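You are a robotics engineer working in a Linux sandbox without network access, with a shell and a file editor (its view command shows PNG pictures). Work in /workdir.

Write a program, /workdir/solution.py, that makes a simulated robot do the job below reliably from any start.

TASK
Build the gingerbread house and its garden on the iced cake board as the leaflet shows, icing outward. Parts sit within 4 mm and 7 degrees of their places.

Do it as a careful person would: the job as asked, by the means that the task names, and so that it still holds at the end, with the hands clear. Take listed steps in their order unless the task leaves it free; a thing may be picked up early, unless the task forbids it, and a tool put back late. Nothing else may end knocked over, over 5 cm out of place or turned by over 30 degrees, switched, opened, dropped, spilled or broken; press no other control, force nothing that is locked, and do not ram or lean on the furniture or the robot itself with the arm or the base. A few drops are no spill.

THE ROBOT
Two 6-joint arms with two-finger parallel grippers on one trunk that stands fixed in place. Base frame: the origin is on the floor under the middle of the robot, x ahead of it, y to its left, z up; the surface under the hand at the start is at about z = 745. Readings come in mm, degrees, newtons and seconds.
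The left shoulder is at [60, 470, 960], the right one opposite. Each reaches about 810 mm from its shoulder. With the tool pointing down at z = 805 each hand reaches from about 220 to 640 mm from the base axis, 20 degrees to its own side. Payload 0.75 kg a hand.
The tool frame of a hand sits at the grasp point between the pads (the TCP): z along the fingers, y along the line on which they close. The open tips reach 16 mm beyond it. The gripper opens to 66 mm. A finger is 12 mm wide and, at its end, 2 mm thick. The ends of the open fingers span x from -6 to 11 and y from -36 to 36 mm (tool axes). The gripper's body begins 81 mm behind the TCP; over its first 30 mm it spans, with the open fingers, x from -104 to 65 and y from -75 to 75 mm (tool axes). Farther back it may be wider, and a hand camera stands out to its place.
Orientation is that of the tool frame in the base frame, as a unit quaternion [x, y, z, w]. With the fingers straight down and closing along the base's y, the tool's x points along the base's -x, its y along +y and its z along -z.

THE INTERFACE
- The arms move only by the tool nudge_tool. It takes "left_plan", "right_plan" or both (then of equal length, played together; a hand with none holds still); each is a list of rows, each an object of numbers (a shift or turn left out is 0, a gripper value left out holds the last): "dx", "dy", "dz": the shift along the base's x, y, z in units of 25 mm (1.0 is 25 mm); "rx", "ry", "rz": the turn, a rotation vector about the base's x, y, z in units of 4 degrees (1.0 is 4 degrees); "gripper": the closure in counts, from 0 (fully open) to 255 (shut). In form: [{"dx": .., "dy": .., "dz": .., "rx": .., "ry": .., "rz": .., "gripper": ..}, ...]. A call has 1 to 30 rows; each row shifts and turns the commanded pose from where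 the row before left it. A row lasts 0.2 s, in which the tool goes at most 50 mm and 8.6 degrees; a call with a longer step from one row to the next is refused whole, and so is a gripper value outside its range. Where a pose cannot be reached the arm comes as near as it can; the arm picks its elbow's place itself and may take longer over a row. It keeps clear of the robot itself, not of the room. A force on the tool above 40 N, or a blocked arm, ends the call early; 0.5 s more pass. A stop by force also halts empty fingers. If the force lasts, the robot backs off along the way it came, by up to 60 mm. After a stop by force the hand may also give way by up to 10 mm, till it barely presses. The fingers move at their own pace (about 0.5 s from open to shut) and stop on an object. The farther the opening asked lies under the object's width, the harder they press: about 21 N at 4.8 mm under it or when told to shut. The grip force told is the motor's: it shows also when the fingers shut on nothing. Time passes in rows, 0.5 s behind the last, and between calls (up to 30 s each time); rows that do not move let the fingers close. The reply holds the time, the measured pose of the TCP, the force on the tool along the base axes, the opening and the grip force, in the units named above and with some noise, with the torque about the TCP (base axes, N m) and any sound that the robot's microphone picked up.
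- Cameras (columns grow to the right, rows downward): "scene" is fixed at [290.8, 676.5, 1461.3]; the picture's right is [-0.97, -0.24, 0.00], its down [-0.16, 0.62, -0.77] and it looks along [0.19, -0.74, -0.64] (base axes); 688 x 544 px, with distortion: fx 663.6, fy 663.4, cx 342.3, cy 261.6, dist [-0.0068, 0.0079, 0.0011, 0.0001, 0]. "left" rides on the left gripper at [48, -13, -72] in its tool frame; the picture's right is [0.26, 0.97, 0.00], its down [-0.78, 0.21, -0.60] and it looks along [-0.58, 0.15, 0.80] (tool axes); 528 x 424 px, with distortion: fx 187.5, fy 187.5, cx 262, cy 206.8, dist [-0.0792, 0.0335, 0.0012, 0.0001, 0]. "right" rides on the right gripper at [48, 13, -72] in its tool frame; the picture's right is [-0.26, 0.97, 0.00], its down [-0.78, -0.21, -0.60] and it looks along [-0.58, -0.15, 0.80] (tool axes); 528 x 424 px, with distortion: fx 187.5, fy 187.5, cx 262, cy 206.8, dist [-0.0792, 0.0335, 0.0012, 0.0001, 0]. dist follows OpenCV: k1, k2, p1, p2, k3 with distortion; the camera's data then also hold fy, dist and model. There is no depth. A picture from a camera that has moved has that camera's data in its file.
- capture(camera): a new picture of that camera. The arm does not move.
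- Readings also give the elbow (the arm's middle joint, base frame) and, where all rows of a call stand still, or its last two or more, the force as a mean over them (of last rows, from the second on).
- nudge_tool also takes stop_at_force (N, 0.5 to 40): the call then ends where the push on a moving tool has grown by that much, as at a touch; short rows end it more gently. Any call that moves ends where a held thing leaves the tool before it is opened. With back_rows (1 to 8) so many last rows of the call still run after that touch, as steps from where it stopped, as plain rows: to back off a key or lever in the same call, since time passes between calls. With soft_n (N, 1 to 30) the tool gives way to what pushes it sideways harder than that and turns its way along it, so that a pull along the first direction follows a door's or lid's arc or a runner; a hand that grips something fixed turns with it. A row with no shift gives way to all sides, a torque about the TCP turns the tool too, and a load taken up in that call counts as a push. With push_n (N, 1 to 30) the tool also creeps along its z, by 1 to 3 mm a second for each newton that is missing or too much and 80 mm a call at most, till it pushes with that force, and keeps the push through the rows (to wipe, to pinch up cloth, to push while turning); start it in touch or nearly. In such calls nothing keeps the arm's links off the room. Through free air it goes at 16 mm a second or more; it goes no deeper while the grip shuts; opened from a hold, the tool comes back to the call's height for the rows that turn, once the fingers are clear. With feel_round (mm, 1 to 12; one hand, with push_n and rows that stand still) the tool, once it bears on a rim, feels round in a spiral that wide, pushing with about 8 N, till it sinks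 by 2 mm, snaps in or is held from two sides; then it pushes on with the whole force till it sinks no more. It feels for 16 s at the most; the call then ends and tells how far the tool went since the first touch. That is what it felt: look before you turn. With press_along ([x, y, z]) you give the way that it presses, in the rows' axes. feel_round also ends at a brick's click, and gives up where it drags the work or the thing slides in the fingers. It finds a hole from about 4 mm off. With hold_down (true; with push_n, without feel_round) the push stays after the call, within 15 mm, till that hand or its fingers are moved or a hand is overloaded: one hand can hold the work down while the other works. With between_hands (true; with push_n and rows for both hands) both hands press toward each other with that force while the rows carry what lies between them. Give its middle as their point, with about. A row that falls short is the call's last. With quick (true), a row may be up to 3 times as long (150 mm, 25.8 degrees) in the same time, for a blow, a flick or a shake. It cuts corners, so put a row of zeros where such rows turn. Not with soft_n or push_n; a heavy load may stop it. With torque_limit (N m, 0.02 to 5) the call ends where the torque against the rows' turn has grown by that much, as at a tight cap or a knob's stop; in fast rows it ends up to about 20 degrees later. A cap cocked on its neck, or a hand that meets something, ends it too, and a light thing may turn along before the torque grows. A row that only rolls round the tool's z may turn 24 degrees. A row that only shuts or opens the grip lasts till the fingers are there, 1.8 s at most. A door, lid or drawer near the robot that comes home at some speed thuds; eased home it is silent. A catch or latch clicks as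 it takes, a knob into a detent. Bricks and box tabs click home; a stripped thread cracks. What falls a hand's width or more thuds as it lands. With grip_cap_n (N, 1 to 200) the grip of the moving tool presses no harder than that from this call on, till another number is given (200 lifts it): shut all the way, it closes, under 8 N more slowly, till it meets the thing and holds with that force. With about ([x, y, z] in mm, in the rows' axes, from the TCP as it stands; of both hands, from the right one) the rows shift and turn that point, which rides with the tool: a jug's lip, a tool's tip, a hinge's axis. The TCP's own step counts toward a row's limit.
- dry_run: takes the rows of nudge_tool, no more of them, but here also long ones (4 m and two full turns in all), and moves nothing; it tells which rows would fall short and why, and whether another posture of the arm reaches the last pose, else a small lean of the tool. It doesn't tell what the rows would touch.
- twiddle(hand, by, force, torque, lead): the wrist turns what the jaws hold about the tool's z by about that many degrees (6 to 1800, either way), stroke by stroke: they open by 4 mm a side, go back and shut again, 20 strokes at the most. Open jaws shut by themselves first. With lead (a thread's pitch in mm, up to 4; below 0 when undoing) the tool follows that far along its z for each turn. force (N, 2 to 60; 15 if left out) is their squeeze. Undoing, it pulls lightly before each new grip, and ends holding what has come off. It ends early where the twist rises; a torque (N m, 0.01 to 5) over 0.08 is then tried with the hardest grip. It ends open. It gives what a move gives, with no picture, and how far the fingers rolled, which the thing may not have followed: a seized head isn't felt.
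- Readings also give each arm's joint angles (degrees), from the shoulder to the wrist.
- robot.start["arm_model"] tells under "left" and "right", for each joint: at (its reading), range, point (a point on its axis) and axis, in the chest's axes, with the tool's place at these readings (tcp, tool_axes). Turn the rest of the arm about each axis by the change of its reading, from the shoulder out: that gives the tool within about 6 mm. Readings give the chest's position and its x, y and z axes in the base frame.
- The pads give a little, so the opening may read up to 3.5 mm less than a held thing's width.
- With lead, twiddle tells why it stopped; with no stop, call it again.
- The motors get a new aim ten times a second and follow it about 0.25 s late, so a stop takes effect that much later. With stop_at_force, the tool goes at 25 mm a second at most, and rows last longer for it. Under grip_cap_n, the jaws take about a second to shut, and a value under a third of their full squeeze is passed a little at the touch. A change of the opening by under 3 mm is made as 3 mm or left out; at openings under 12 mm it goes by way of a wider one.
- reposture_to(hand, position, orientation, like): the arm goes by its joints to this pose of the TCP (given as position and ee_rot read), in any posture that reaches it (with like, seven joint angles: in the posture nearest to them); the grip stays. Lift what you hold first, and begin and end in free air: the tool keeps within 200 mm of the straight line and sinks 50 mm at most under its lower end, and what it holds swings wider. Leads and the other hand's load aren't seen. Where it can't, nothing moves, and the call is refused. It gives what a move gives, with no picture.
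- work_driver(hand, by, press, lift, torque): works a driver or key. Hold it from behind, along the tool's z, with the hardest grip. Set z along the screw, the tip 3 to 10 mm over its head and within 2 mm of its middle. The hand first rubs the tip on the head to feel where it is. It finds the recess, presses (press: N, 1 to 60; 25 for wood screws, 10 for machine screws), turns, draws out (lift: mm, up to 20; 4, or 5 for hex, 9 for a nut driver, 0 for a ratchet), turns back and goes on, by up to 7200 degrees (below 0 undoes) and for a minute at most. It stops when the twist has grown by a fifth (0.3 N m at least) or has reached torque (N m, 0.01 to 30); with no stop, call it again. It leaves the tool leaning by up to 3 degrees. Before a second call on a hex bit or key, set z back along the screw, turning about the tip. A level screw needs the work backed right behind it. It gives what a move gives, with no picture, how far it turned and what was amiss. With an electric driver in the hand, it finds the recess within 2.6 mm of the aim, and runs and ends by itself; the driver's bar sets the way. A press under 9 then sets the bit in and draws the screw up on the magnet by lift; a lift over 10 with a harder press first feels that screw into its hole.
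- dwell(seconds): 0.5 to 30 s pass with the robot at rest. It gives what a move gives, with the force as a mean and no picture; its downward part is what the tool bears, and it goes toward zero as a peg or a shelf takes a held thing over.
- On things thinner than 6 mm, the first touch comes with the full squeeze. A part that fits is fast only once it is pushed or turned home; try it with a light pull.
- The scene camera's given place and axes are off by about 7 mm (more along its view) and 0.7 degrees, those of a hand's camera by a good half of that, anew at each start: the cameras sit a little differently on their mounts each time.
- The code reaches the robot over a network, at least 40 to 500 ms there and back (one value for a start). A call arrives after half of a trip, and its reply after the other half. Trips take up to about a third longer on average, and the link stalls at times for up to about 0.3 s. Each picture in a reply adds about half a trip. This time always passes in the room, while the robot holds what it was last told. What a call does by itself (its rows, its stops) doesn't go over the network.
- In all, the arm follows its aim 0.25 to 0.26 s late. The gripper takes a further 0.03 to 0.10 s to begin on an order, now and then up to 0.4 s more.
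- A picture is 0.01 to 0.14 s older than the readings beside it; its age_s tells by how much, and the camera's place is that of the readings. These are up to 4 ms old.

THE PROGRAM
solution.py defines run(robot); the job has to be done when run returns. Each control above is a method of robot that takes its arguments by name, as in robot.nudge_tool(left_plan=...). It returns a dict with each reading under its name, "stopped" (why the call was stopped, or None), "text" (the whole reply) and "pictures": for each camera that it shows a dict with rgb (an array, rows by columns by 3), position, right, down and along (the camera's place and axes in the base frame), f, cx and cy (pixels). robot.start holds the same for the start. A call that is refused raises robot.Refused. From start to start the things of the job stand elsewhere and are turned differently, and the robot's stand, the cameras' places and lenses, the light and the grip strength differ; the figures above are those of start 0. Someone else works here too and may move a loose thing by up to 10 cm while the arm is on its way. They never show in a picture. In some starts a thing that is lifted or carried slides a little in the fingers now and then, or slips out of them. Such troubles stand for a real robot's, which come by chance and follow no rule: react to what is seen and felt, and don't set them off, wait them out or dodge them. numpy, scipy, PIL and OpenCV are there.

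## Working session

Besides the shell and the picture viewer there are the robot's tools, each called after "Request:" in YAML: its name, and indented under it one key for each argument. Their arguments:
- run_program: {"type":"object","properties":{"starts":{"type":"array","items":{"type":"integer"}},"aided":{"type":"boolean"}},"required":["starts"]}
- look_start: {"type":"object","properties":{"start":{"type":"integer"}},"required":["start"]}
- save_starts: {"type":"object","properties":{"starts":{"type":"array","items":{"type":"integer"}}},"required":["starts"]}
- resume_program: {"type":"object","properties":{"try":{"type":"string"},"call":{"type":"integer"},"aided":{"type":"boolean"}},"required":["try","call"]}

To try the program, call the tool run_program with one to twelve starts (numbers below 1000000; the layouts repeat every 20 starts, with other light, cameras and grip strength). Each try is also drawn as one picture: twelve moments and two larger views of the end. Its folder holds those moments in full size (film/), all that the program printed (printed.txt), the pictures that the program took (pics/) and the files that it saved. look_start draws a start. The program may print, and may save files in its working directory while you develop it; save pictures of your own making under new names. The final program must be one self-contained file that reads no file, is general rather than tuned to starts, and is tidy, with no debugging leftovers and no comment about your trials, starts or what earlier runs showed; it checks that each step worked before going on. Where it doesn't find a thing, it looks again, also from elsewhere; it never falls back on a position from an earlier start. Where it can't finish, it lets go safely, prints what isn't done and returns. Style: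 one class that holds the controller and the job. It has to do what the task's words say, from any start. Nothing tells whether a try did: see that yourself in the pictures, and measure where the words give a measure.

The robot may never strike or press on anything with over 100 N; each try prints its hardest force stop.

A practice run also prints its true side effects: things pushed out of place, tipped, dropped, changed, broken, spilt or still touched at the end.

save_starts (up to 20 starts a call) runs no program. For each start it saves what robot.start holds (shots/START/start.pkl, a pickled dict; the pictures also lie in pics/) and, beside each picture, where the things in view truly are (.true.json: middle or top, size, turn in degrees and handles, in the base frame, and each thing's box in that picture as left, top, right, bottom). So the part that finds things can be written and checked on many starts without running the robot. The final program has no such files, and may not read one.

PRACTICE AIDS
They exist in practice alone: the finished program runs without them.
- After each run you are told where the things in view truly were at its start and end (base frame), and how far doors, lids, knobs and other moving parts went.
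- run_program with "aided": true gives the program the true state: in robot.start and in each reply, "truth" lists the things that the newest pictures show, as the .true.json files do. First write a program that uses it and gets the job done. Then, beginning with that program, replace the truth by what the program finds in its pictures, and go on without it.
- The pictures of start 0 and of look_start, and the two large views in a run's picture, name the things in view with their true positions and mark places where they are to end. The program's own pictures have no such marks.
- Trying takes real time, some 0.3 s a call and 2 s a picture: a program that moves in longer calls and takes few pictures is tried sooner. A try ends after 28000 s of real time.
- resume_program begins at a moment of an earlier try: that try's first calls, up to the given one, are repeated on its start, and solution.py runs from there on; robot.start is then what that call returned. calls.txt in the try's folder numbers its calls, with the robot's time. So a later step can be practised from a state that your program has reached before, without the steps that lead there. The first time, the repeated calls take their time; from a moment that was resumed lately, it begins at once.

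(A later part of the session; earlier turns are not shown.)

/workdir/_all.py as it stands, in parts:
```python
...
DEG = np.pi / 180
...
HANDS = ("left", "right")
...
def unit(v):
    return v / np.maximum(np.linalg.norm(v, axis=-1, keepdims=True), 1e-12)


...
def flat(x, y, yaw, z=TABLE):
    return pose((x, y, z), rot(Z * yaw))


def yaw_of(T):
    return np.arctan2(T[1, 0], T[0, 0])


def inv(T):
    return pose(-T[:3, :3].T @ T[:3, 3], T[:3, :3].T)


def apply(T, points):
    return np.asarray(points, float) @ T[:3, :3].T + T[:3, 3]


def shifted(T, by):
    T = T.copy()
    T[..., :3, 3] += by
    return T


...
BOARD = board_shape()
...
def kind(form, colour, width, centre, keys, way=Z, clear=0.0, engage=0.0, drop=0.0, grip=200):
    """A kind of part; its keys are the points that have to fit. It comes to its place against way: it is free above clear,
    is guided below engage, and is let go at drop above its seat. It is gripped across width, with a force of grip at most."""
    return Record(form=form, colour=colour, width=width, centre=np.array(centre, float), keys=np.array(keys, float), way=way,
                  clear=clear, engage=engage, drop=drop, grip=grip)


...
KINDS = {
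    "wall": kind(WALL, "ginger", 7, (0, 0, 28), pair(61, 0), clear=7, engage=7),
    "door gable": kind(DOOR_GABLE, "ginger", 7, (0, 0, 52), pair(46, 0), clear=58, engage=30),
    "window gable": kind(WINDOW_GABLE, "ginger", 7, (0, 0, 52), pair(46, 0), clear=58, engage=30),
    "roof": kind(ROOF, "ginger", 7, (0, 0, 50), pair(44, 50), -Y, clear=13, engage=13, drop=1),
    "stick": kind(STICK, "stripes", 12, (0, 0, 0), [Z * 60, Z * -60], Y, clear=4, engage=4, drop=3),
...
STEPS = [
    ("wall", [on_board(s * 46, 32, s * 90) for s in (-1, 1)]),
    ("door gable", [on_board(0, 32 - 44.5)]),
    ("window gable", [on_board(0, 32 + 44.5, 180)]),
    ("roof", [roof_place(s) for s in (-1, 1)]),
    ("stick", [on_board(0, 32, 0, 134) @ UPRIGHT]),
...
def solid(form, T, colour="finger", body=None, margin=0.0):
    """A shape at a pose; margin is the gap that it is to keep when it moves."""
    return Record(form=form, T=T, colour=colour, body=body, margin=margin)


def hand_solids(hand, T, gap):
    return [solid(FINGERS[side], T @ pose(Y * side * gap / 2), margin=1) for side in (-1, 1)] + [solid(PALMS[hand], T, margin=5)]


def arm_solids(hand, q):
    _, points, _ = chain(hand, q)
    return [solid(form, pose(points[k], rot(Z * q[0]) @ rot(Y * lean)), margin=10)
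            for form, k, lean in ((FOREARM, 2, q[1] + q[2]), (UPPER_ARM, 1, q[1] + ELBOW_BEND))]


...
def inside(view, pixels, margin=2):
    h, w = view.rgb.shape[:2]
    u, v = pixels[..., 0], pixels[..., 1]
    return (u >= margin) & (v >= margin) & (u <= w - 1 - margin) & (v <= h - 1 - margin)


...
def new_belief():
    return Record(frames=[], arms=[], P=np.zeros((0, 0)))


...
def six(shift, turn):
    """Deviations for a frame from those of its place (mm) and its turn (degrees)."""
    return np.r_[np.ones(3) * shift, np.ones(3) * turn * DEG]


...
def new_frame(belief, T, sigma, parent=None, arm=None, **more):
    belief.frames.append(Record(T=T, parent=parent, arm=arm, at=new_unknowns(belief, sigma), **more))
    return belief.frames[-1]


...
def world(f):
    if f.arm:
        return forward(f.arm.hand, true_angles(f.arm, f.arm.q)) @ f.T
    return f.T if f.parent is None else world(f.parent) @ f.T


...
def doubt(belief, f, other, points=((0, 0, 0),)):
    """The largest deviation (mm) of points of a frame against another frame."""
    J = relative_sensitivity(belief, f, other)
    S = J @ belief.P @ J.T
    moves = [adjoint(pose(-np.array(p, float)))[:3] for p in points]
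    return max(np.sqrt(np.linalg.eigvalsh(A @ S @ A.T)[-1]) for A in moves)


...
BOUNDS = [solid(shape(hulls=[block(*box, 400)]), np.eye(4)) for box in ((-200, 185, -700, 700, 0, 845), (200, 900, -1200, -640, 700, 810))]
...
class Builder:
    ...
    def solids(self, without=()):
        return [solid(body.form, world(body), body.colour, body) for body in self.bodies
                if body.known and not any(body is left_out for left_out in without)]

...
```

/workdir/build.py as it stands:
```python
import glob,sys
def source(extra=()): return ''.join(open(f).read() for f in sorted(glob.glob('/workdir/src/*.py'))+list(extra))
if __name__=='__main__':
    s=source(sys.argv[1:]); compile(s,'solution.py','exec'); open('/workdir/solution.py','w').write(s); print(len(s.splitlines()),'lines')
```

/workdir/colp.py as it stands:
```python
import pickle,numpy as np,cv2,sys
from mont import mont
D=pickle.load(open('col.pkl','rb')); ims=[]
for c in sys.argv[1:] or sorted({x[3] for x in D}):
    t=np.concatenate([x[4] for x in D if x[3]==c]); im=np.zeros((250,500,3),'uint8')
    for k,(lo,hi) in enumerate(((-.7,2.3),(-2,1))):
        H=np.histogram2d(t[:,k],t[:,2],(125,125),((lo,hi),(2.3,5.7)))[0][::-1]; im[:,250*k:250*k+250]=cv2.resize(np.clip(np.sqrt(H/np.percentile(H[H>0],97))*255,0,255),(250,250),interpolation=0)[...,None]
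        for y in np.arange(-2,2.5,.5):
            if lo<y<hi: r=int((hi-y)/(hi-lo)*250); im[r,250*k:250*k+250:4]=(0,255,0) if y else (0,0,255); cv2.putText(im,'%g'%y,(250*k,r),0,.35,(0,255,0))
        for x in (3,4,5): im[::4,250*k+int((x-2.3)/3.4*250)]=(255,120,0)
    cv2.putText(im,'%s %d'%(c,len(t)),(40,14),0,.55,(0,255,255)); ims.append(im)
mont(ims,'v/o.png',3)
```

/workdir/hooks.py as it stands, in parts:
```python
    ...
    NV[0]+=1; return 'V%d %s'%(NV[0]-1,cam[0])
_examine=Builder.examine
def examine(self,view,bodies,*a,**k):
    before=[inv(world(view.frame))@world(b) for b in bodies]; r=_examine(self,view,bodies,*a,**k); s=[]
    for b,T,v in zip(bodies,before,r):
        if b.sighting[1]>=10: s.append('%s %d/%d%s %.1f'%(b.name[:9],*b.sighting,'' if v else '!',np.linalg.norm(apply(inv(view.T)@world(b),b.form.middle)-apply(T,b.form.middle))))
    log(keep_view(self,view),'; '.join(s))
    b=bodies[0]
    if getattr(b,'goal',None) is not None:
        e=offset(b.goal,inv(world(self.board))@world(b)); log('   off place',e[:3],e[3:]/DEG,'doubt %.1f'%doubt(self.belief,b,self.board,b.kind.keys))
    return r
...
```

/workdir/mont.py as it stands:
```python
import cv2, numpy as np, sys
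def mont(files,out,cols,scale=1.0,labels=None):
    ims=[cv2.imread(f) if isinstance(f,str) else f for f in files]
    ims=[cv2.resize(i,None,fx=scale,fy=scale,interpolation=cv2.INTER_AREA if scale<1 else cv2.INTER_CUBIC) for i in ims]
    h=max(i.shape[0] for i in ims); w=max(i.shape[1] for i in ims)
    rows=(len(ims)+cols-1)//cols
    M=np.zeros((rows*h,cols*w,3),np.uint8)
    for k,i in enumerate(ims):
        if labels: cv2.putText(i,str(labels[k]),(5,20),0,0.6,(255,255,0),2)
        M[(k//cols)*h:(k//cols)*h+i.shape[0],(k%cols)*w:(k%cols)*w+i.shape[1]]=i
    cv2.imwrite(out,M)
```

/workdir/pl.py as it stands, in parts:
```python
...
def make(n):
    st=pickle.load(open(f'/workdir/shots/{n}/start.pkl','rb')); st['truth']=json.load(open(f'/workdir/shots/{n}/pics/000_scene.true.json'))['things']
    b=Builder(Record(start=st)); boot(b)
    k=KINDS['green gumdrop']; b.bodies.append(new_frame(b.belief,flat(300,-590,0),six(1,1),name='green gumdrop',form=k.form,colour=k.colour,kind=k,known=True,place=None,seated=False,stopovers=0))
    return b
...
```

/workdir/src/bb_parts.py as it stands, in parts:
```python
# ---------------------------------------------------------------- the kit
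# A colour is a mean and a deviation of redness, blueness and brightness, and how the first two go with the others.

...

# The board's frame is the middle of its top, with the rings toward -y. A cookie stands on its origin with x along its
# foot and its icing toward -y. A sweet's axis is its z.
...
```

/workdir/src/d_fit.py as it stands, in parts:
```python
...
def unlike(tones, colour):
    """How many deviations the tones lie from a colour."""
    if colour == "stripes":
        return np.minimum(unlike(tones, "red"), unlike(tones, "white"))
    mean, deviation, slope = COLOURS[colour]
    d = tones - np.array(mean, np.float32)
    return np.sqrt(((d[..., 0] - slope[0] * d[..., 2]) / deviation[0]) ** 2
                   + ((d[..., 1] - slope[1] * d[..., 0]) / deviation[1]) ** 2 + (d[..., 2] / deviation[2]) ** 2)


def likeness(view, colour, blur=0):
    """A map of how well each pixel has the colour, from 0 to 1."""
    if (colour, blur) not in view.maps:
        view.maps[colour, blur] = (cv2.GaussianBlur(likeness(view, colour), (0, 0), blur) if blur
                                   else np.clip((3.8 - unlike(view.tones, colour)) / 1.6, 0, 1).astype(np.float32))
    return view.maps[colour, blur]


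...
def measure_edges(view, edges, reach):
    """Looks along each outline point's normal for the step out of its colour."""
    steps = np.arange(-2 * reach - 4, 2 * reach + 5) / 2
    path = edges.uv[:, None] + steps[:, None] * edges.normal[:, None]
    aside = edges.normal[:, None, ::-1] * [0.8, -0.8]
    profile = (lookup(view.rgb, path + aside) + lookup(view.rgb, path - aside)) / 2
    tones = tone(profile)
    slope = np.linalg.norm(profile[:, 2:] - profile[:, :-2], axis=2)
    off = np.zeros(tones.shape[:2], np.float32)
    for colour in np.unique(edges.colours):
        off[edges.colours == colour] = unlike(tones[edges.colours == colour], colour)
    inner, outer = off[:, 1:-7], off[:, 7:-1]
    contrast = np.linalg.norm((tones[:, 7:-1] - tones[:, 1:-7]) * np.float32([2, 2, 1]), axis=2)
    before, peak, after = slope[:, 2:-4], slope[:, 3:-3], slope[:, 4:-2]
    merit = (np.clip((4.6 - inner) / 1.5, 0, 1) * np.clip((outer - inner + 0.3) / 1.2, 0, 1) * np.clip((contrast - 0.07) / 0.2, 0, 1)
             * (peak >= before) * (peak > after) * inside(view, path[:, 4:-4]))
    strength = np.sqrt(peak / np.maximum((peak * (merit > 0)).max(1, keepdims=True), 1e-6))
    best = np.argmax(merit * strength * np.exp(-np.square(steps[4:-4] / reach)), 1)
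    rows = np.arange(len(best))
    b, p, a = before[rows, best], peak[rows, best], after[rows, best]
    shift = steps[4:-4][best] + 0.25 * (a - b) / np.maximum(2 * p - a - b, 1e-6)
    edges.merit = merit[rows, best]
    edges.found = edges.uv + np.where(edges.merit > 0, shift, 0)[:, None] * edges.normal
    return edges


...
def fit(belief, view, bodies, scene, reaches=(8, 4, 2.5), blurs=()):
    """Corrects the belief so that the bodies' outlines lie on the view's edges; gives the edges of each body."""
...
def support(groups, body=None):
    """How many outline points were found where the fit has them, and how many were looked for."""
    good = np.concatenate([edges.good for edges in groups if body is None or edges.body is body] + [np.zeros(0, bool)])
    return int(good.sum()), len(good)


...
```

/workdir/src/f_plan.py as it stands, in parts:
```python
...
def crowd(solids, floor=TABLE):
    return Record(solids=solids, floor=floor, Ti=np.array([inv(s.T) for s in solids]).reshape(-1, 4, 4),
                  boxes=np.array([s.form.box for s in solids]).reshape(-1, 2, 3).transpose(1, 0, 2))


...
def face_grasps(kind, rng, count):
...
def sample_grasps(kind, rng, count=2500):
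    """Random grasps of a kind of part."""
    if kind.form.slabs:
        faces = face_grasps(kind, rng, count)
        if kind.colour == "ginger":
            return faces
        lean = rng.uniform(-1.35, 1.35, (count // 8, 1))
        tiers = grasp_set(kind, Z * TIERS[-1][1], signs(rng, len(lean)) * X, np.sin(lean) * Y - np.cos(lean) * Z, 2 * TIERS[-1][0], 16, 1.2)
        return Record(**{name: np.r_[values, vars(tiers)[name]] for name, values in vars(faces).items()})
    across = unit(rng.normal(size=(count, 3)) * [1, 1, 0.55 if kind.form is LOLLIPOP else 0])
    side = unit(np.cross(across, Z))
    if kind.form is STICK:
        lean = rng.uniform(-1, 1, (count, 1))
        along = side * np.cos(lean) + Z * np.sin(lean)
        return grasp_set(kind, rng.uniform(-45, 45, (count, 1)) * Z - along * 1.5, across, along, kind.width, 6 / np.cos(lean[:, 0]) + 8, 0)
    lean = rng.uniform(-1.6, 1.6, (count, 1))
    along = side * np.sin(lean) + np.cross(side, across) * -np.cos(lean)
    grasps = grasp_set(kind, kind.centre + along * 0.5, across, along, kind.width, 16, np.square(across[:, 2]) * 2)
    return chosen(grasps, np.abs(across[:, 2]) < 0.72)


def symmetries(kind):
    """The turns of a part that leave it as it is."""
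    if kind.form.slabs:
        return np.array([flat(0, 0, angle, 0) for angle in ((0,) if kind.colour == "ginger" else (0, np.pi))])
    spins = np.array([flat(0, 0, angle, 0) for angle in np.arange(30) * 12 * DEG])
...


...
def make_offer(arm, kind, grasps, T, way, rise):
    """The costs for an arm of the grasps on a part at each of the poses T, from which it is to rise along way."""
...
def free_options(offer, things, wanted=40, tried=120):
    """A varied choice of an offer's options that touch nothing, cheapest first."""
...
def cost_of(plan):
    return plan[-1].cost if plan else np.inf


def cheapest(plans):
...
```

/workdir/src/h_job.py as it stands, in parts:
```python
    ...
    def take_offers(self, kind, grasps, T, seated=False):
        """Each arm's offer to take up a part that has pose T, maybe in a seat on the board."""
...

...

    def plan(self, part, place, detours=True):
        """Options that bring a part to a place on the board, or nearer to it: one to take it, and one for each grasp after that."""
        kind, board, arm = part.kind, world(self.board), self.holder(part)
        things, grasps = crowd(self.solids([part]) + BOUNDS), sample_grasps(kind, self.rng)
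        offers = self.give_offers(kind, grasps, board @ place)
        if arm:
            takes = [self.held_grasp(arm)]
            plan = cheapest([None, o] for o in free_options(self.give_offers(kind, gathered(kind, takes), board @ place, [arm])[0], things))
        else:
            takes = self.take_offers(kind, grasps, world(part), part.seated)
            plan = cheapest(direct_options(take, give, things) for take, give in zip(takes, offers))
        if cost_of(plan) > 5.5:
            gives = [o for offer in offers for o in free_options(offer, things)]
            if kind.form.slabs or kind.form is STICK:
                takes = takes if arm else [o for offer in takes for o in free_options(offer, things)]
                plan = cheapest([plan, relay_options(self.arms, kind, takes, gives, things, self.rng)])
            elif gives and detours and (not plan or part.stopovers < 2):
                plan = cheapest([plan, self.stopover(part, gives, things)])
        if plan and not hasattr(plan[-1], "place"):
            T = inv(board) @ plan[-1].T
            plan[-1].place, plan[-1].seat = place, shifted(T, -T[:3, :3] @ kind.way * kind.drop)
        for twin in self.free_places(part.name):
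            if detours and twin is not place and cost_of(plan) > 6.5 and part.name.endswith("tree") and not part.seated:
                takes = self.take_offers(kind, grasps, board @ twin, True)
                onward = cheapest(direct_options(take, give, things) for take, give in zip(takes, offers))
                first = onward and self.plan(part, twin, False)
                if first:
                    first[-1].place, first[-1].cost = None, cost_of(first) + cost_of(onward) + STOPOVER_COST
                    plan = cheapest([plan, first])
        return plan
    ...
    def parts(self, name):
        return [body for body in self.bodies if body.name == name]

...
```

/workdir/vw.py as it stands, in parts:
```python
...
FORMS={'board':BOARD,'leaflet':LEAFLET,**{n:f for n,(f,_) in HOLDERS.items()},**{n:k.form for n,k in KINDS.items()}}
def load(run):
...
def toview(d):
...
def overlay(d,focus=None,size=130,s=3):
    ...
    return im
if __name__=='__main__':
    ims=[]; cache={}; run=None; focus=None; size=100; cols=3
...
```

View /workdir/v/o.png

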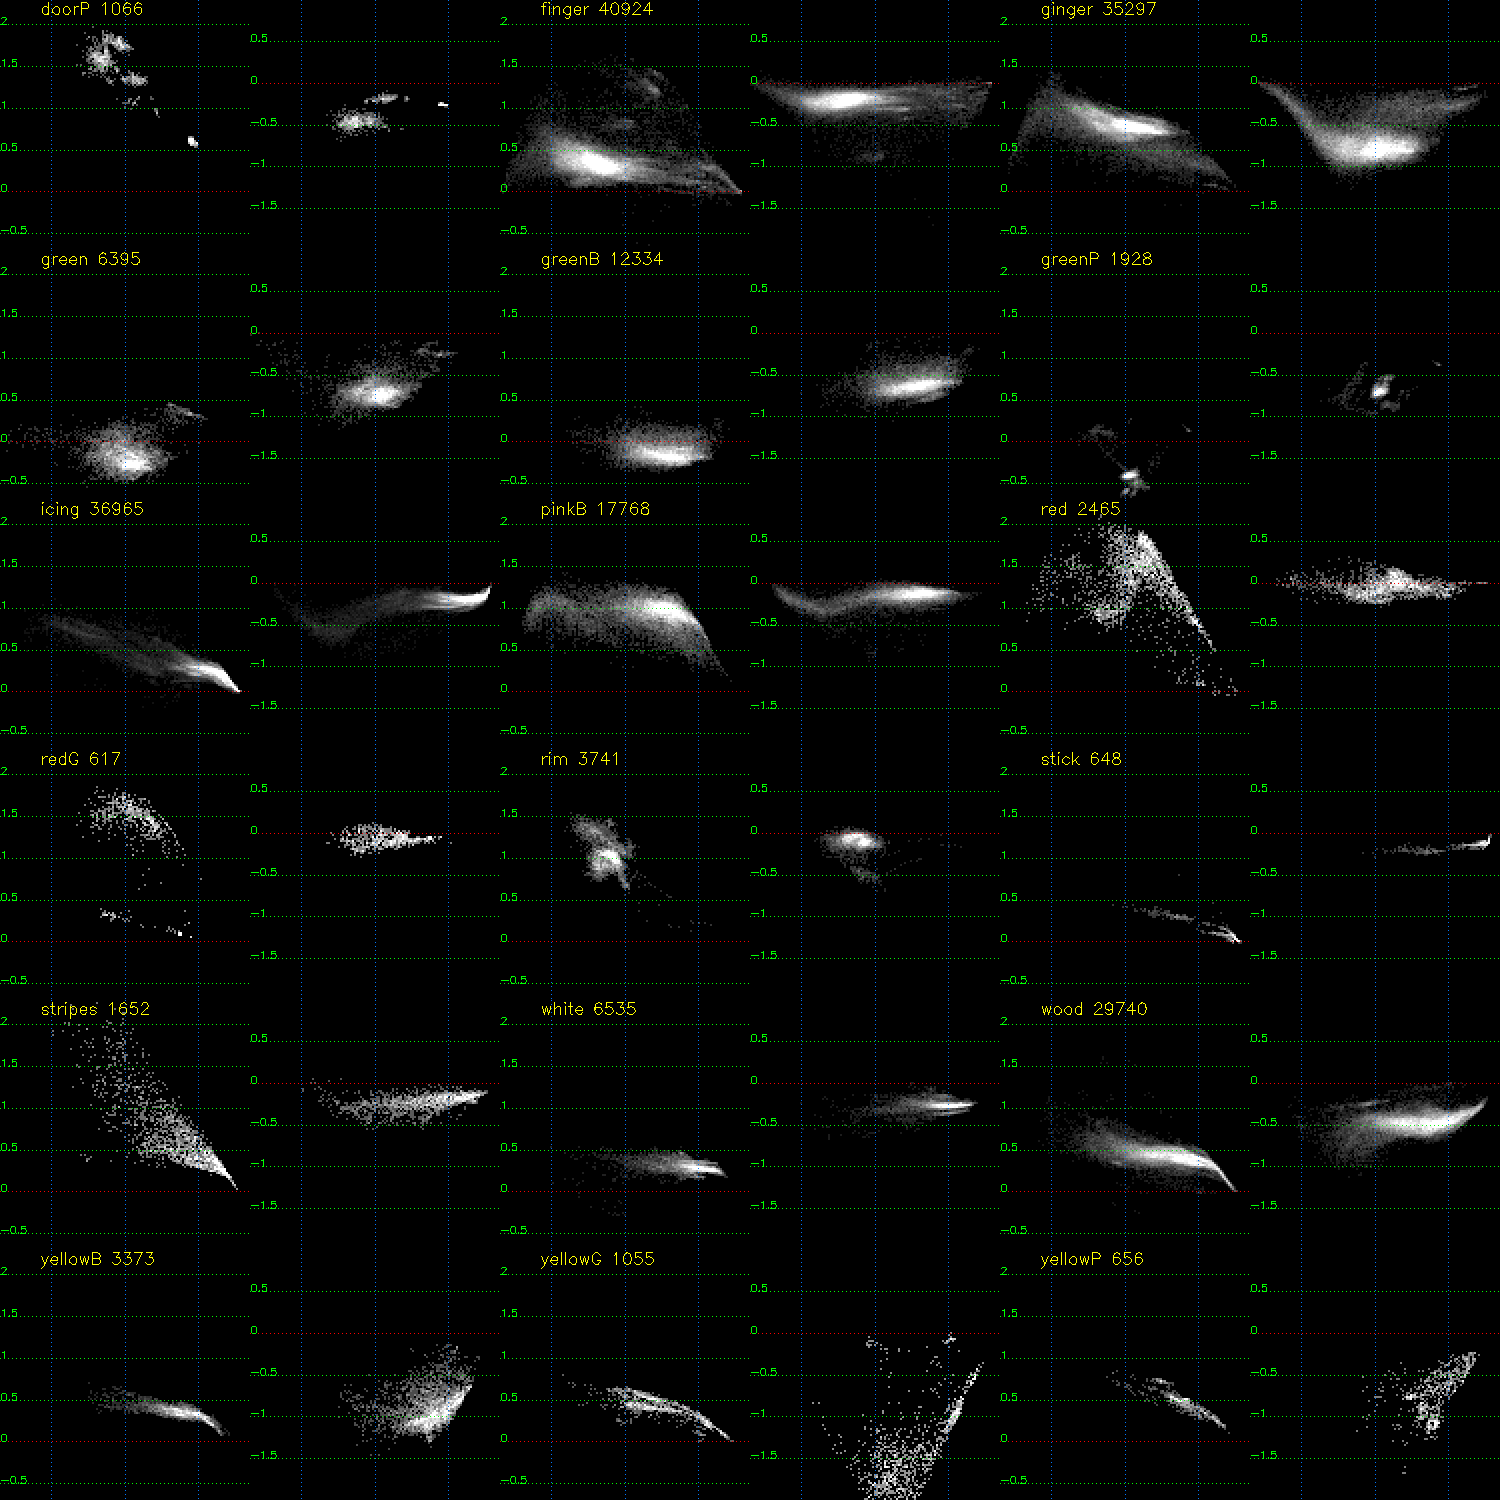

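```bash
cd /workdir && cp src/h_job.py old/h_job_twin.py && cp src/f_plan.py old/f_plan_edge.py && python - <<'E'
f=open('src/f_plan.py').read()
a=f.index("        faces = face_grasps(kind, rng, count)"); b=f.index("    across = unit(rng.normal(size=(count, 3)) * [1, 1, 0.55")
f=f[:a]+"        return face_grasps(kind, rng, count)\n"+f[b:]
open('src/f_plan.py','w').write(f)
s=open('src/h_job.py').read()
a=s.index("        for twin in self.free_places"); b=s.index("        return plan\n\n    def carry_out")
s=s[:a]+s[b:]
s=s.replace("def plan(self, part, place, detours=True):","def plan(self, part, place):").replace("elif gives and detours and (","elif gives and (")
open('src/h_job.py','w').write(s)
E
cat > t23.py <<'E'
from pl import *
rng=np.random.default_rng(0); arms={h:Record(hand=h,errors=np.zeros(12)) for h in HANDS}; GR={n:sample_grasps(KINDS[n],rng,1500) for n,_ in STEPS}
def acc(B,name,place,built):
    k=KINDS[name]; T=B@place; way=T[:3,:3]@k.way; seats=shifted(T,way*k.drop)@symmetries(k)
    return min([(o.cost,o.hand[0]) for a in arms.values() for o in free_options(make_offer(a,k,GR[name],seats,way,k.clear+22),crowd(built+BOUNDS),4,60)] or [(9.9,'-')])
for yaw in map(int,sys.argv[1:]):
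  for x,y in ((350,0),(400,0),(450,0),(400,-70),(400,70)):
    B=flat(x,y,yaw*DEG,758); built=[solid(BOARD,B)]; out=[]
    for name,places in STEPS:
        S=[solid(KINDS[name].form,B@p) for p in places]
        if name in('wall','door gable','window gable','stick'): built+=S; continue
        if len(places)==1: r=[acc(B,name,places[0],built)]
        else:
            last=[acc(B,name,places[i],built+[S[1-i]]) for i in(0,1)]; i=int(last[1][0]<last[0][0]); r=[acc(B,name,places[1-i],built),last[i]]
        built+=S; out.append(name[:2]+' '+' '.join('%s%.1f'%(h,c) for c,h in r))
    print('%4d %d %3d'%(yaw,x,y),' | '.join(out),flush=True)
E
cat > t24.py <<'E'
from pl import *
for n in range(20):
    b=make(n); out=[]; gone=[]
    for name,_ in STEPS[:-1]:
        for p in b.parts(name):
            gone.append(p); th=crowd(b.solids(gone)+BOUNDS)
            L=[o for f in b.take_offers(p.kind,sample_grasps(p.kind,b.rng,1200),world(p)) for o in free_options(f,th,4,60)]
            c=min([o.cost for o in L] or [99])
            if c>2.2: out.append('%s%s:%.1f'%(name[:7],world(p)[:2,3].round().astype(int),c))
    print(n,'yaw %.0f'%(yaw_of(world(b.board))/DEG),world(b.board)[:2,3].round(),'front %.0f'%b.front,*out,flush=True)
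E
(OMP_NUM_THREADS=1 python t23.py -90 -60 -30 0 30 60 90 > o1.txt 2>&1 &) ; OMP_NUM_THREADS=1 python t24.py; python - <<'E'
import pickle,numpy as np
D=pickle.load(open('/workdir/col.pkl','rb'))
for c in ['ginger','finger','icing','white','wood','pinkB','greenB','green','yellowB','yellowG','red','redG']:
    t=np.concatenate([x[4] for x in D if x[3]==c]); out=[]
    for b in (2.6,2.9,3.3,3.8,4.3,4.8,5.2,5.45):
        u=t[np.abs(t[:,2]-b)<.1,:2]
        if len(u)<30: continue
        m=np.median(u,0); s=np.array([.3,.3])
        for _ in range(12):
            w=np.exp(-np.sum(((u-m)/(s*1.8+.02))**2,1)/2); m=w@u/w.sum(); s=np.sqrt(w@(u-m)**2/w.sum())*1.15
        out.append('%.2f:%.2f~%.2f,%.2f~%.2f'%(b,m[0],s[0],m[1],s[1]))
    print(c,' '.join(out).replace('0.','.'))
E
```

```text
0 yaw -4 [506. -51.] front 302 white t[ 633 -292]:3.0
1 yaw 180 [452.  55.] front 272 lollipo[ 655 -204]:99.0
2 yaw -99 [513. -57.] front 301 roof[637 252]:99.0 roof[688 246]:99.0
3 yaw -90 [ 488. -112.] front 278 lollipo[ 696 -253]:99.0
4 yaw 86 [448.  34.] front 263
5 yaw -167 [452.  86.] front 277 white t[ 588 -157]:99.0
6 yaw 8 [434. -19.] front 265 lollipo[ 715 -207]:99.0
7 yaw -30 [502. -19.] front 293 lollipo[ 673 -241]:99.0
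8 yaw 91 [534.  25.] front 321 roof[662 298]:99.0 lollipo[ 658 -199]:99.0
9 yaw 2 [431.  -3.] front 272
10 yaw -178 [482.  63.] front 284 roof[641 302]:99.0
11 yaw -87 [503.  12.] front 303 lollipo[655 -71]:99.0
12 yaw 104 [444. -25.] front 291
13 yaw 169 [429. -84.] front 256
14 yaw 88 [582. -45.] front 326
15 yaw 90 [531. -94.] front 267
16 yaw 164 [480.  22.] front 301
17 yaw -122 [484.  46.] front 305 roof[659 341]:99.0 roof[710 329]:99.0
18 yaw -88 [ 510. -134.] front 307 roof[619 141]:99.0 lollipo[ 661 -194]:99.0 lollipo[ 658 -296]:99.0
19 yaw 108 [447.  30.] front 296 lollipo[ 713 -406]:99.0
ginger 2.60:.71~.16,-.09~.05 2.90:.97~.16,-.29~.09 3.30:.95~.12,-.68~.12 3.80:.80~.09,-.78~.12 4.30:.76~.06,-.77~.09 4.80:.43~.14,-.34~.15 5.20:.28~.08,-.24~.07 5.45:.13~.07,-.16~.07
finger 2.60:.37~.14,-.09~.06 2.90:.52~.19,-.19~.08 3.30:.39~.13,-.23~.07 3.80:.29~.07,-.19~.06 4.30:.37~.35,-.21~.10 4.80:.20~.12,-.15~.10 5.20:.23~.11,-.23~.13 5.45:.08~.07,-.14~.10
icing 2.90:.83~.08,-.33~.08 3.30:.75~.07,-.56~.08 3.80:.58~.11,-.39~.12 4.30:.36~.13,-.21~.08 4.80:.31~.08,-.21~.07 5.20:.24~.05,-.20~.03 5.45:.10~.06,-.17~.04
white 3.80:.36~.12,-.35~.07 4.30:.34~.07,-.29~.08 4.80:.31~.06,-.26~.05 5.20:.26~.03,-.26~.02
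wood 3.30:.63~.12,-.61~.20 3.80:.54~.12,-.52~.17 4.30:.45~.07,-.48~.07 4.80:.41~.06,-.48~.07 5.20:.31~.05,-.39~.05 5.45:.11~.05,-.29~.04
pinkB 2.60:.88~.09,-.08~.04 2.90:1.05~.11,-.21~.05 3.30:.96~.14,-.31~.07 3.80:.99~.16,-.19~.07 4.30:.99~.11,-.14~.06 4.80:.89~.11,-.13~.04 5.20:.49~.12,-.14~.03
greenB 3.80:-.05~.13,-.64~.12 4.30:-.13~.08,-.66~.08 4.80:-.16~.08,-.61~.08 5.20:-.07~.12,-.49~.12
green 3.30:-.07~.16,-.67~.21 3.80:-.16~.14,-.72~.10 4.30:-.23~.10,-.72~.08 4.80:.34~.04,-.28~.09
yellowB 3.80:.48~.09,-.94~.17 4.30:.43~.05,-.99~.18 4.80:.35~.04,-.96~.17 5.20:.22~.05,-.73~.12
yellowG 3.80:.57~.08,-1.65~.26 4.30:.47~.08,-1.77~.36 4.80:.38~.06,-1.37~.26 5.20:.20~.04,-.84~.14
red 2.90:1.30~.19,.02~.06 3.30:1.46~.19,.00~.07 3.80:1.26~.39,-.11~.08 4.30:1.63~.18,.02~.09 4.80:1.03~.13,-.06~.07
redG 3.80:1.57~.12,-.05~.09 4.30:1.45~.13,-.06~.06 4.80:.10~.02,-.06~.01
```

```bash
cd /workdir && python - <<'E'
s=open('src/bb_parts.py').read()
a=s.index("# A colour is a mean"); b=s.index("# The board's frame is")
s=s[:a]+'''# A colour goes from shade to full light in rows of brightness, redness with its deviation and blueness with its deviation.

COLOURS = {name: np.array(rows, np.float32) for name, rows in {
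    "icing": [(4.1, .42, .12, -.25, .09), (4.8, .3, .08, -.21, .06), (5.25, .22, .06, -.2, .05), (5.58, .02, .05, -.06, .06)],
    "white": [(3.7, .37, .11, -.33, .08), (4.8, .3, .07, -.25, .06), (5.25, .23, .06, -.23, .05), (5.58, .02, .05, -.06, .07)],
    "table": [(4.2, .1, .08, -.08, .06), (5.2, .08, .06, -.07, .05), (5.58, .01, .03, -.01, .03)],
    "rim": [(3.0, 1.1, .28, -.12, .13), (4.1, 1.1, .28, -.1, .13)],
    "pink": [(3.0, 1.0, .15, -.24, .08), (3.8, 1, .17, -.19, .08), (4.7, .93, .14, -.13, .07), (5.15, .55, .12, -.14, .05)],
    "green": [(3.2, -.05, .14, -.62, .18), (4.2, -.2, .14, -.7, .14), (4.8, -.15, .11, -.61, .12), (5.1, -.09, .11, -.5, .12)],
    "yellow": [(3.7, .53, .1, -1.3, .32), (4.3, .45, .09, -1.35, .36), (4.8, .37, .07, -1.12, .27), (5.3, .15, .06, -.68, .14)],
    "hole": [(2.7, .5, .35, -.25, .2), (4.3, .5, .35, -.25, .2)],
    "finger": [(2.5, .3, .15, -.08, .06), (2.9, .42, .17, -.18, .08), (3.3, .36, .14, -.21, .08), (4.1, .25, .11, -.16, .08)],
    "ginger": [(2.65, .82, .13, -.13, .06), (2.9, 1.02, .15, -.32, .1), (3.3, .95, .12, -.68, .13), (3.8, .81, .1, -.78, .13),
               (4.3, .75, .09, -.75, .13), (4.75, .68, .09, -.65, .13)],
    "door": [(3.2, 1.5, .22, -.35, .15), (3.8, 1.55, .22, -.45, .15), (4.4, 1.3, .22, -.3, .15)],
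    "wood": [(3.6, .57, .11, -.55, .15), (4.3, .45, .07, -.48, .08), (4.85, .4, .06, -.48, .07), (5.2, .31, .05, -.4, .06),
             (5.45, .1, .05, -.29, .05)],
    "red": [(2.9, 1.3, .2, 0, .07), (3.6, 1.55, .26, -.03, .1), (4.3, 1.55, .22, -.02, .1), (4.85, 1.0, .15, -.06, .08)],
}.items()}

'''+s[b:]
open('src/bb_parts.py','w').write(s)
d=open('src/d_fit.py').read()
a=d.index("    mean, deviation, slope = COLOURS[colour]"); b=d.index("def likeness")
d=d[:a]+'''    knots, bright = COLOURS[colour].T, tones[..., 2]
    red, red_spread, blue, blue_spread = (np.interp(bright, knots[0], values).astype(np.float32) for values in knots[1:])
    beyond = np.maximum(np.maximum(knots[0, 0] - bright, bright - knots[0, -1]) + 0.1, 0)
    return np.sqrt(((tones[..., 0] - red) / red_spread) ** 2 + ((tones[..., 1] - blue) / blue_spread) ** 2 + (beyond / 0.14) ** 2)


'''+d[b:]
open('src/d_fit.py','w').write(d)
E
python - <<'E'
import sys; sys.path.insert(0,'/workdir')
from vw import *
V=load('013_start1'); print(V[55]['truth'][0]); print([ (t['name'],t['centre']) for t in V[55]['truth']])
E
cat o1.txt
```

```text
{'name': 'iced cake board', 'centre': [452.0, 55.0, 756.0], 'size': [310.0, 216.0, 22.0], 'yaw': -180.0, 'tilt': 0, 'foot_top_z': [745.0, 767.0]}
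[('iced cake board', [452.0, 55.0, 756.0]), ('gingerbread wall', [499.0, 23.0, 788.0]), ('door gable', [452.0, 67.0, 823.0]), ('gingerbread roof panel', [507.0, 26.0, 873.0]), ('gingerbread wall', [406.0, 22.0, 788.0]), ('window gable', [453.0, -22.0, 823.0]), ('gingerbread roof panel', [647.0, 368.0, 803.0]), ('green tree cookie', [393.0, -194.0, 788.0]), ('white tree cookie', [493.0, -197.0, 796.0]), ('green tree cookie', [443.0, -195.0, 788.0]), ('white tree cookie', [543.0, -199.0, 796.0]), ('peppermint stick', [508.0, -296.0, 768.0]), ('lollipop', [295.0, -132.0, 753.0]), ('lollipop', [636.0, -200.0, 753.0]), ('red gumdrop', [619.0, -388.0, 756.0]), ('yellow gumdrop', [302.0, -336.0, 756.0])]
 -90 350   0 ro l1.0 l2.7 | gr r0.4 l0.4 | wh r1.3 l1.3 | lo l0.1 l0.0 | re l0.0 | ye l0.3 | gr r0.0
 -90 400   0 ro l1.0 l2.5 | gr r0.4 l0.4 | wh r1.1 l1.1 | lo r0.0 l0.0 | re l0.0 | ye r0.3 | gr r0.0
 -90 450   0 ro l1.0 r2.6 | gr r0.4 l0.4 | wh r1.5 l1.5 | lo r0.0 l0.0 | re l0.0 | ye r0.3 | gr r0.0
 -90 400 -70 ro r1.0 r2.7 | gr r0.4 l0.4 | wh r1.2 r1.1 | lo l0.0 r0.0 | re r0.0 | ye r0.4 | gr r0.0
 -90 400  70 ro l1.0 l2.5 | gr r0.4 l0.4 | wh l1.2 l1.1 | lo l0.1 r0.0 | re l0.0 | ye l0.3 | gr l0.0
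 -60 350   0 ro r1.0 l3.0 | gr l0.4 r0.4 | wh r1.2 r1.1 | lo l0.0 r0.0 | re l0.0 | ye r0.3 | gr r0.0
 -60 400   0 ro r1.0 r2.7 | gr l0.4 r0.4 | wh r1.5 l1.0 | lo l0.1 r0.0 | re l0.0 | ye r0.3 | gr r0.0
 -60 450   0 ro r1.2 r2.7 | gr r0.4 l0.4 | wh l1.1 r1.0 | lo r0.0 l0.0 | re l0.0 | ye r0.3 | gr r0.0
```

```bash
cd /workdir && python - <<'E'
d=open('src/d_fit.py').read()
old=d[d.index("    merit = (np.clip((4.6 - inner)"):d.index("    strength = np.sqrt")]
d=d.replace(old,'''    parted = np.clip((outer - inner + 0.3) / 1.2, 0.4 * np.isin(edges.colours, ("white", "stripes"))[:, None], 1)
    merit = (np.clip((4.6 - inner) / 1.5, 0, 1) * parted * np.clip((contrast - 0.07) / 0.2, 0, 1)
             * (peak >= before) * (peak > after) * inside(view, path[:, 4:-4]))
''')
d=d.replace('''    edges.merit = merit[rows, best]
''','''    edges.merit, edges.dark = merit[rows, best], tones[:, len(steps) // 2 + np.array([-3, 3]), 2].max(1) < 3.55
''')
d=d.replace('''    """How many outline points were found where the fit has them, and how many were looked for."""
    good = np.concatenate([edges.good for edges in groups if body is None or edges.body is body] + [np.zeros(0, bool)])
''','''    """How many outline points were found where the fit has them, and how many were looked for outside deep shadow."""
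    good = np.concatenate([edges.good[edges.good | ~edges.dark] for edges in groups if body is None or edges.body is body] + [[]])
''')
open('src/d_fit.py','w').write(d)
h=open('hooks.py').read()
h=h.replace("""'doubt %.1f'%doubt(self.belief,b,self.board,b.kind.keys))""","""'doubt %.1f'%doubt(self.belief,b,self.board,b.kind.keys),true_off(self,b))""")
h=h.replace("_examine=Builder.examine","""def true_off(self,b):
    t=self.robot.truth or []; B=[x for x in t if x['name']=='iced cake board']; c=apply(world(b),b.form.middle)
    t=[x for x in t if b.name.split()[0][:4] in x['name'] and np.linalg.norm(x['centre']-c)<22]
    if not(t and B): return ''
    B=flat(*B[0]['centre'][:2],B[0]['yaw']*DEG,758)@b.goal; m=b.form.middle
    return 'ERR %s'%(apply(inv(world(self.board)@b.goal),c)-apply(inv(B),t[0]['centre']))
_examine=Builder.examine""")
open('hooks.py','w').write(h)
E
cat > re1.py <<'E'
"refit single bodies in stored views: re1.py run name idx... (overlay) | run name all"
from vw import *
def refit(d,name,sig=(2,2.5)):
    v=toview(d); b=new_belief(); v.frame=new_frame(b,v.T,six(0,0)); out=[]
    B=[new_frame(b,T,six(*sig) if n.startswith(name) else six(0,0),name=n,form=FORMS[n],colour=KINDS[n].colour if n in KINDS else 'icing' if n=='board' else 'wood') for n,T in d['bodies']]
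    R=[s for h,(T,gap,q) in d['arms'].items() for s in hand_solids(h,T,gap)+arm_solids(h,q)]
    sc=lambda:[solid(x.form,x.T,x.colour,x) for x in B]+R
    for x in B:
        if x.name.startswith(name):
            T0=x.T; g=fit(b,v,[x],sc,(8,4,2.5),(3.5,2.5,1.5)); n,m=support(g)
            if m>=10: out.append((x.name,n,m,np.linalg.norm(apply(x.T,x.form.middle)-apply(T0,x.form.middle))))
    d['bodies']=[(x.name,x.T) for x in B]; return out
if __name__=='__main__':
    V=load(sys.argv[1]); ims=[]
    for i in (range(len(V)) if sys.argv[3]=='all' else map(int,sys.argv[3:])):
        o=refit(V[i],sys.argv[2].rstrip('12'))
        if o: print(i,V[i]['cam'][0],*['%d/%d(%.1f)'%x[1:] for x in o],end=' | ')
        if sys.argv[3]!='all': im=overlay(V[i],sys.argv[2],130); ims.append(cv2.putText(cv2.resize(im,(500,500),interpolation=cv2.INTER_AREA),str(i),(5,20),0,.6,(0,255,255),2))
    if ims: mont(ims,'v/o.png',3)
E
export OMP_NUM_THREADS=1; python re1.py 013_start1 roof 53 55 56 58 61 62; echo; for r in $(ls runs | grep 007_); do python re1.py $r white all; echo; done | cut -c1-900
```

```text
53 l 135/141(3.2) | 55 l 126/148(3.3) | 56 r 39/58(2.6) 14/25(0.5) | 58 r 43/49(2.3) 17/24(0.3) | 61 l 119/129(3.4) | 62 r 44/55(1.9) 17/26(0.5) | 
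0 l 37/41(0.3) 43/46(1.3) | 3 r 48/54(0.1) 48/50(0.1) | 16 r 13/13(0.9) 12/12(0.9) | 33 l 39/44(1.2) 13/14(0.7) | 35 l 53/55(1.2) 16/18(1.3) | 
2 r 61/68(1.1) 48/60(1.4) | 3 r 29/37(0.8) 24/32(0.7) | 
0 l 41/46(2.2) 33/35(1.4) | 2 r 27/29(1.0) | 3 r 46/52(0.4) 47/51(0.9) | 4 r 59/77(1.5) 26/27(1.9) | 5 r 62/79(1.9) 8/10(1.7) | 7 l 17/18(0.4) | 9 l 13/16(0.6) | 11 l 10/12(0.4) | 13 l 21/24(0.1) | 14 r 39/56(0.9) 53/74(1.6) | 15 r 30/77(6.4) 66/86(1.7) | 16 r 31/85(2.6) 24/27(0.6) | 17 l 49/57(1.6) 21/22(0.9) | 18 r 38/83(2.4) 21/23(1.2) | 19 l 56/62(1.5) 20/22(0.9) | 20 r 53/91(3.0) | 21 l 26/35(1.5) 23/23(1.4) | 22 r 35/62(2.4) | 23 l 38/43(4.5) 23/23(1.0) | 27 l 26/31(3.1) 18/20(1.8) | 29 l 22/32(2.0) 19/20(2.0) | 31 l 23/31(2.0) 20/21(1.6) | 33 l 21/32(1.9) 21/21(1.5) | 34 r 52/57(1.4) | 35 r 41/47(1.3) | 36 r 23/25(0.8) | 38 l 24/32(2.6) 24/24(1.9) | 40 l 30/33(3.5) 22/22(2.0) | 42 l 30/34(3.3) 21/22(2.1) | 44 l 33/34(3.4) 23/23(1.8) | 
0 l 33/36(2.1) 55/56(2.2) | 2 r 19/34(1.2) | 3 r 25/30(0.3) 30/36(0.2) | 7 r 24/32(0.5) 27/33(0.6) | 9 r 23/29(0.4) 25/30(0.5) | 11 r 25/31(0.6) 29/31(0.6) | 13 r 23/29(0.4) 28/32(0.6) | 26 l 36/43(1.3) 50/53(0.9) | 27 r 11/12(0.3) | 28 l 36/45(1.4) 52/56(1.0) | 29 r 13/13(0.4) | 30 l 33/43(0.7) 50/58(0.6) | 31 r 12/13(0.3) | 32 l 44/48(0.4) 28/31(0.6) | 33 r 12/12(0.5) | 34 l 13/16(0.5) 16/18(0.1) | 35 l 14/19(0.5) 9/11(0.1) | 37 r 11/13(0.9) | 39 r 11/13(0.6) | 41 r 12/13(0.8) | 43 r 12/13(0.8) | 
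```

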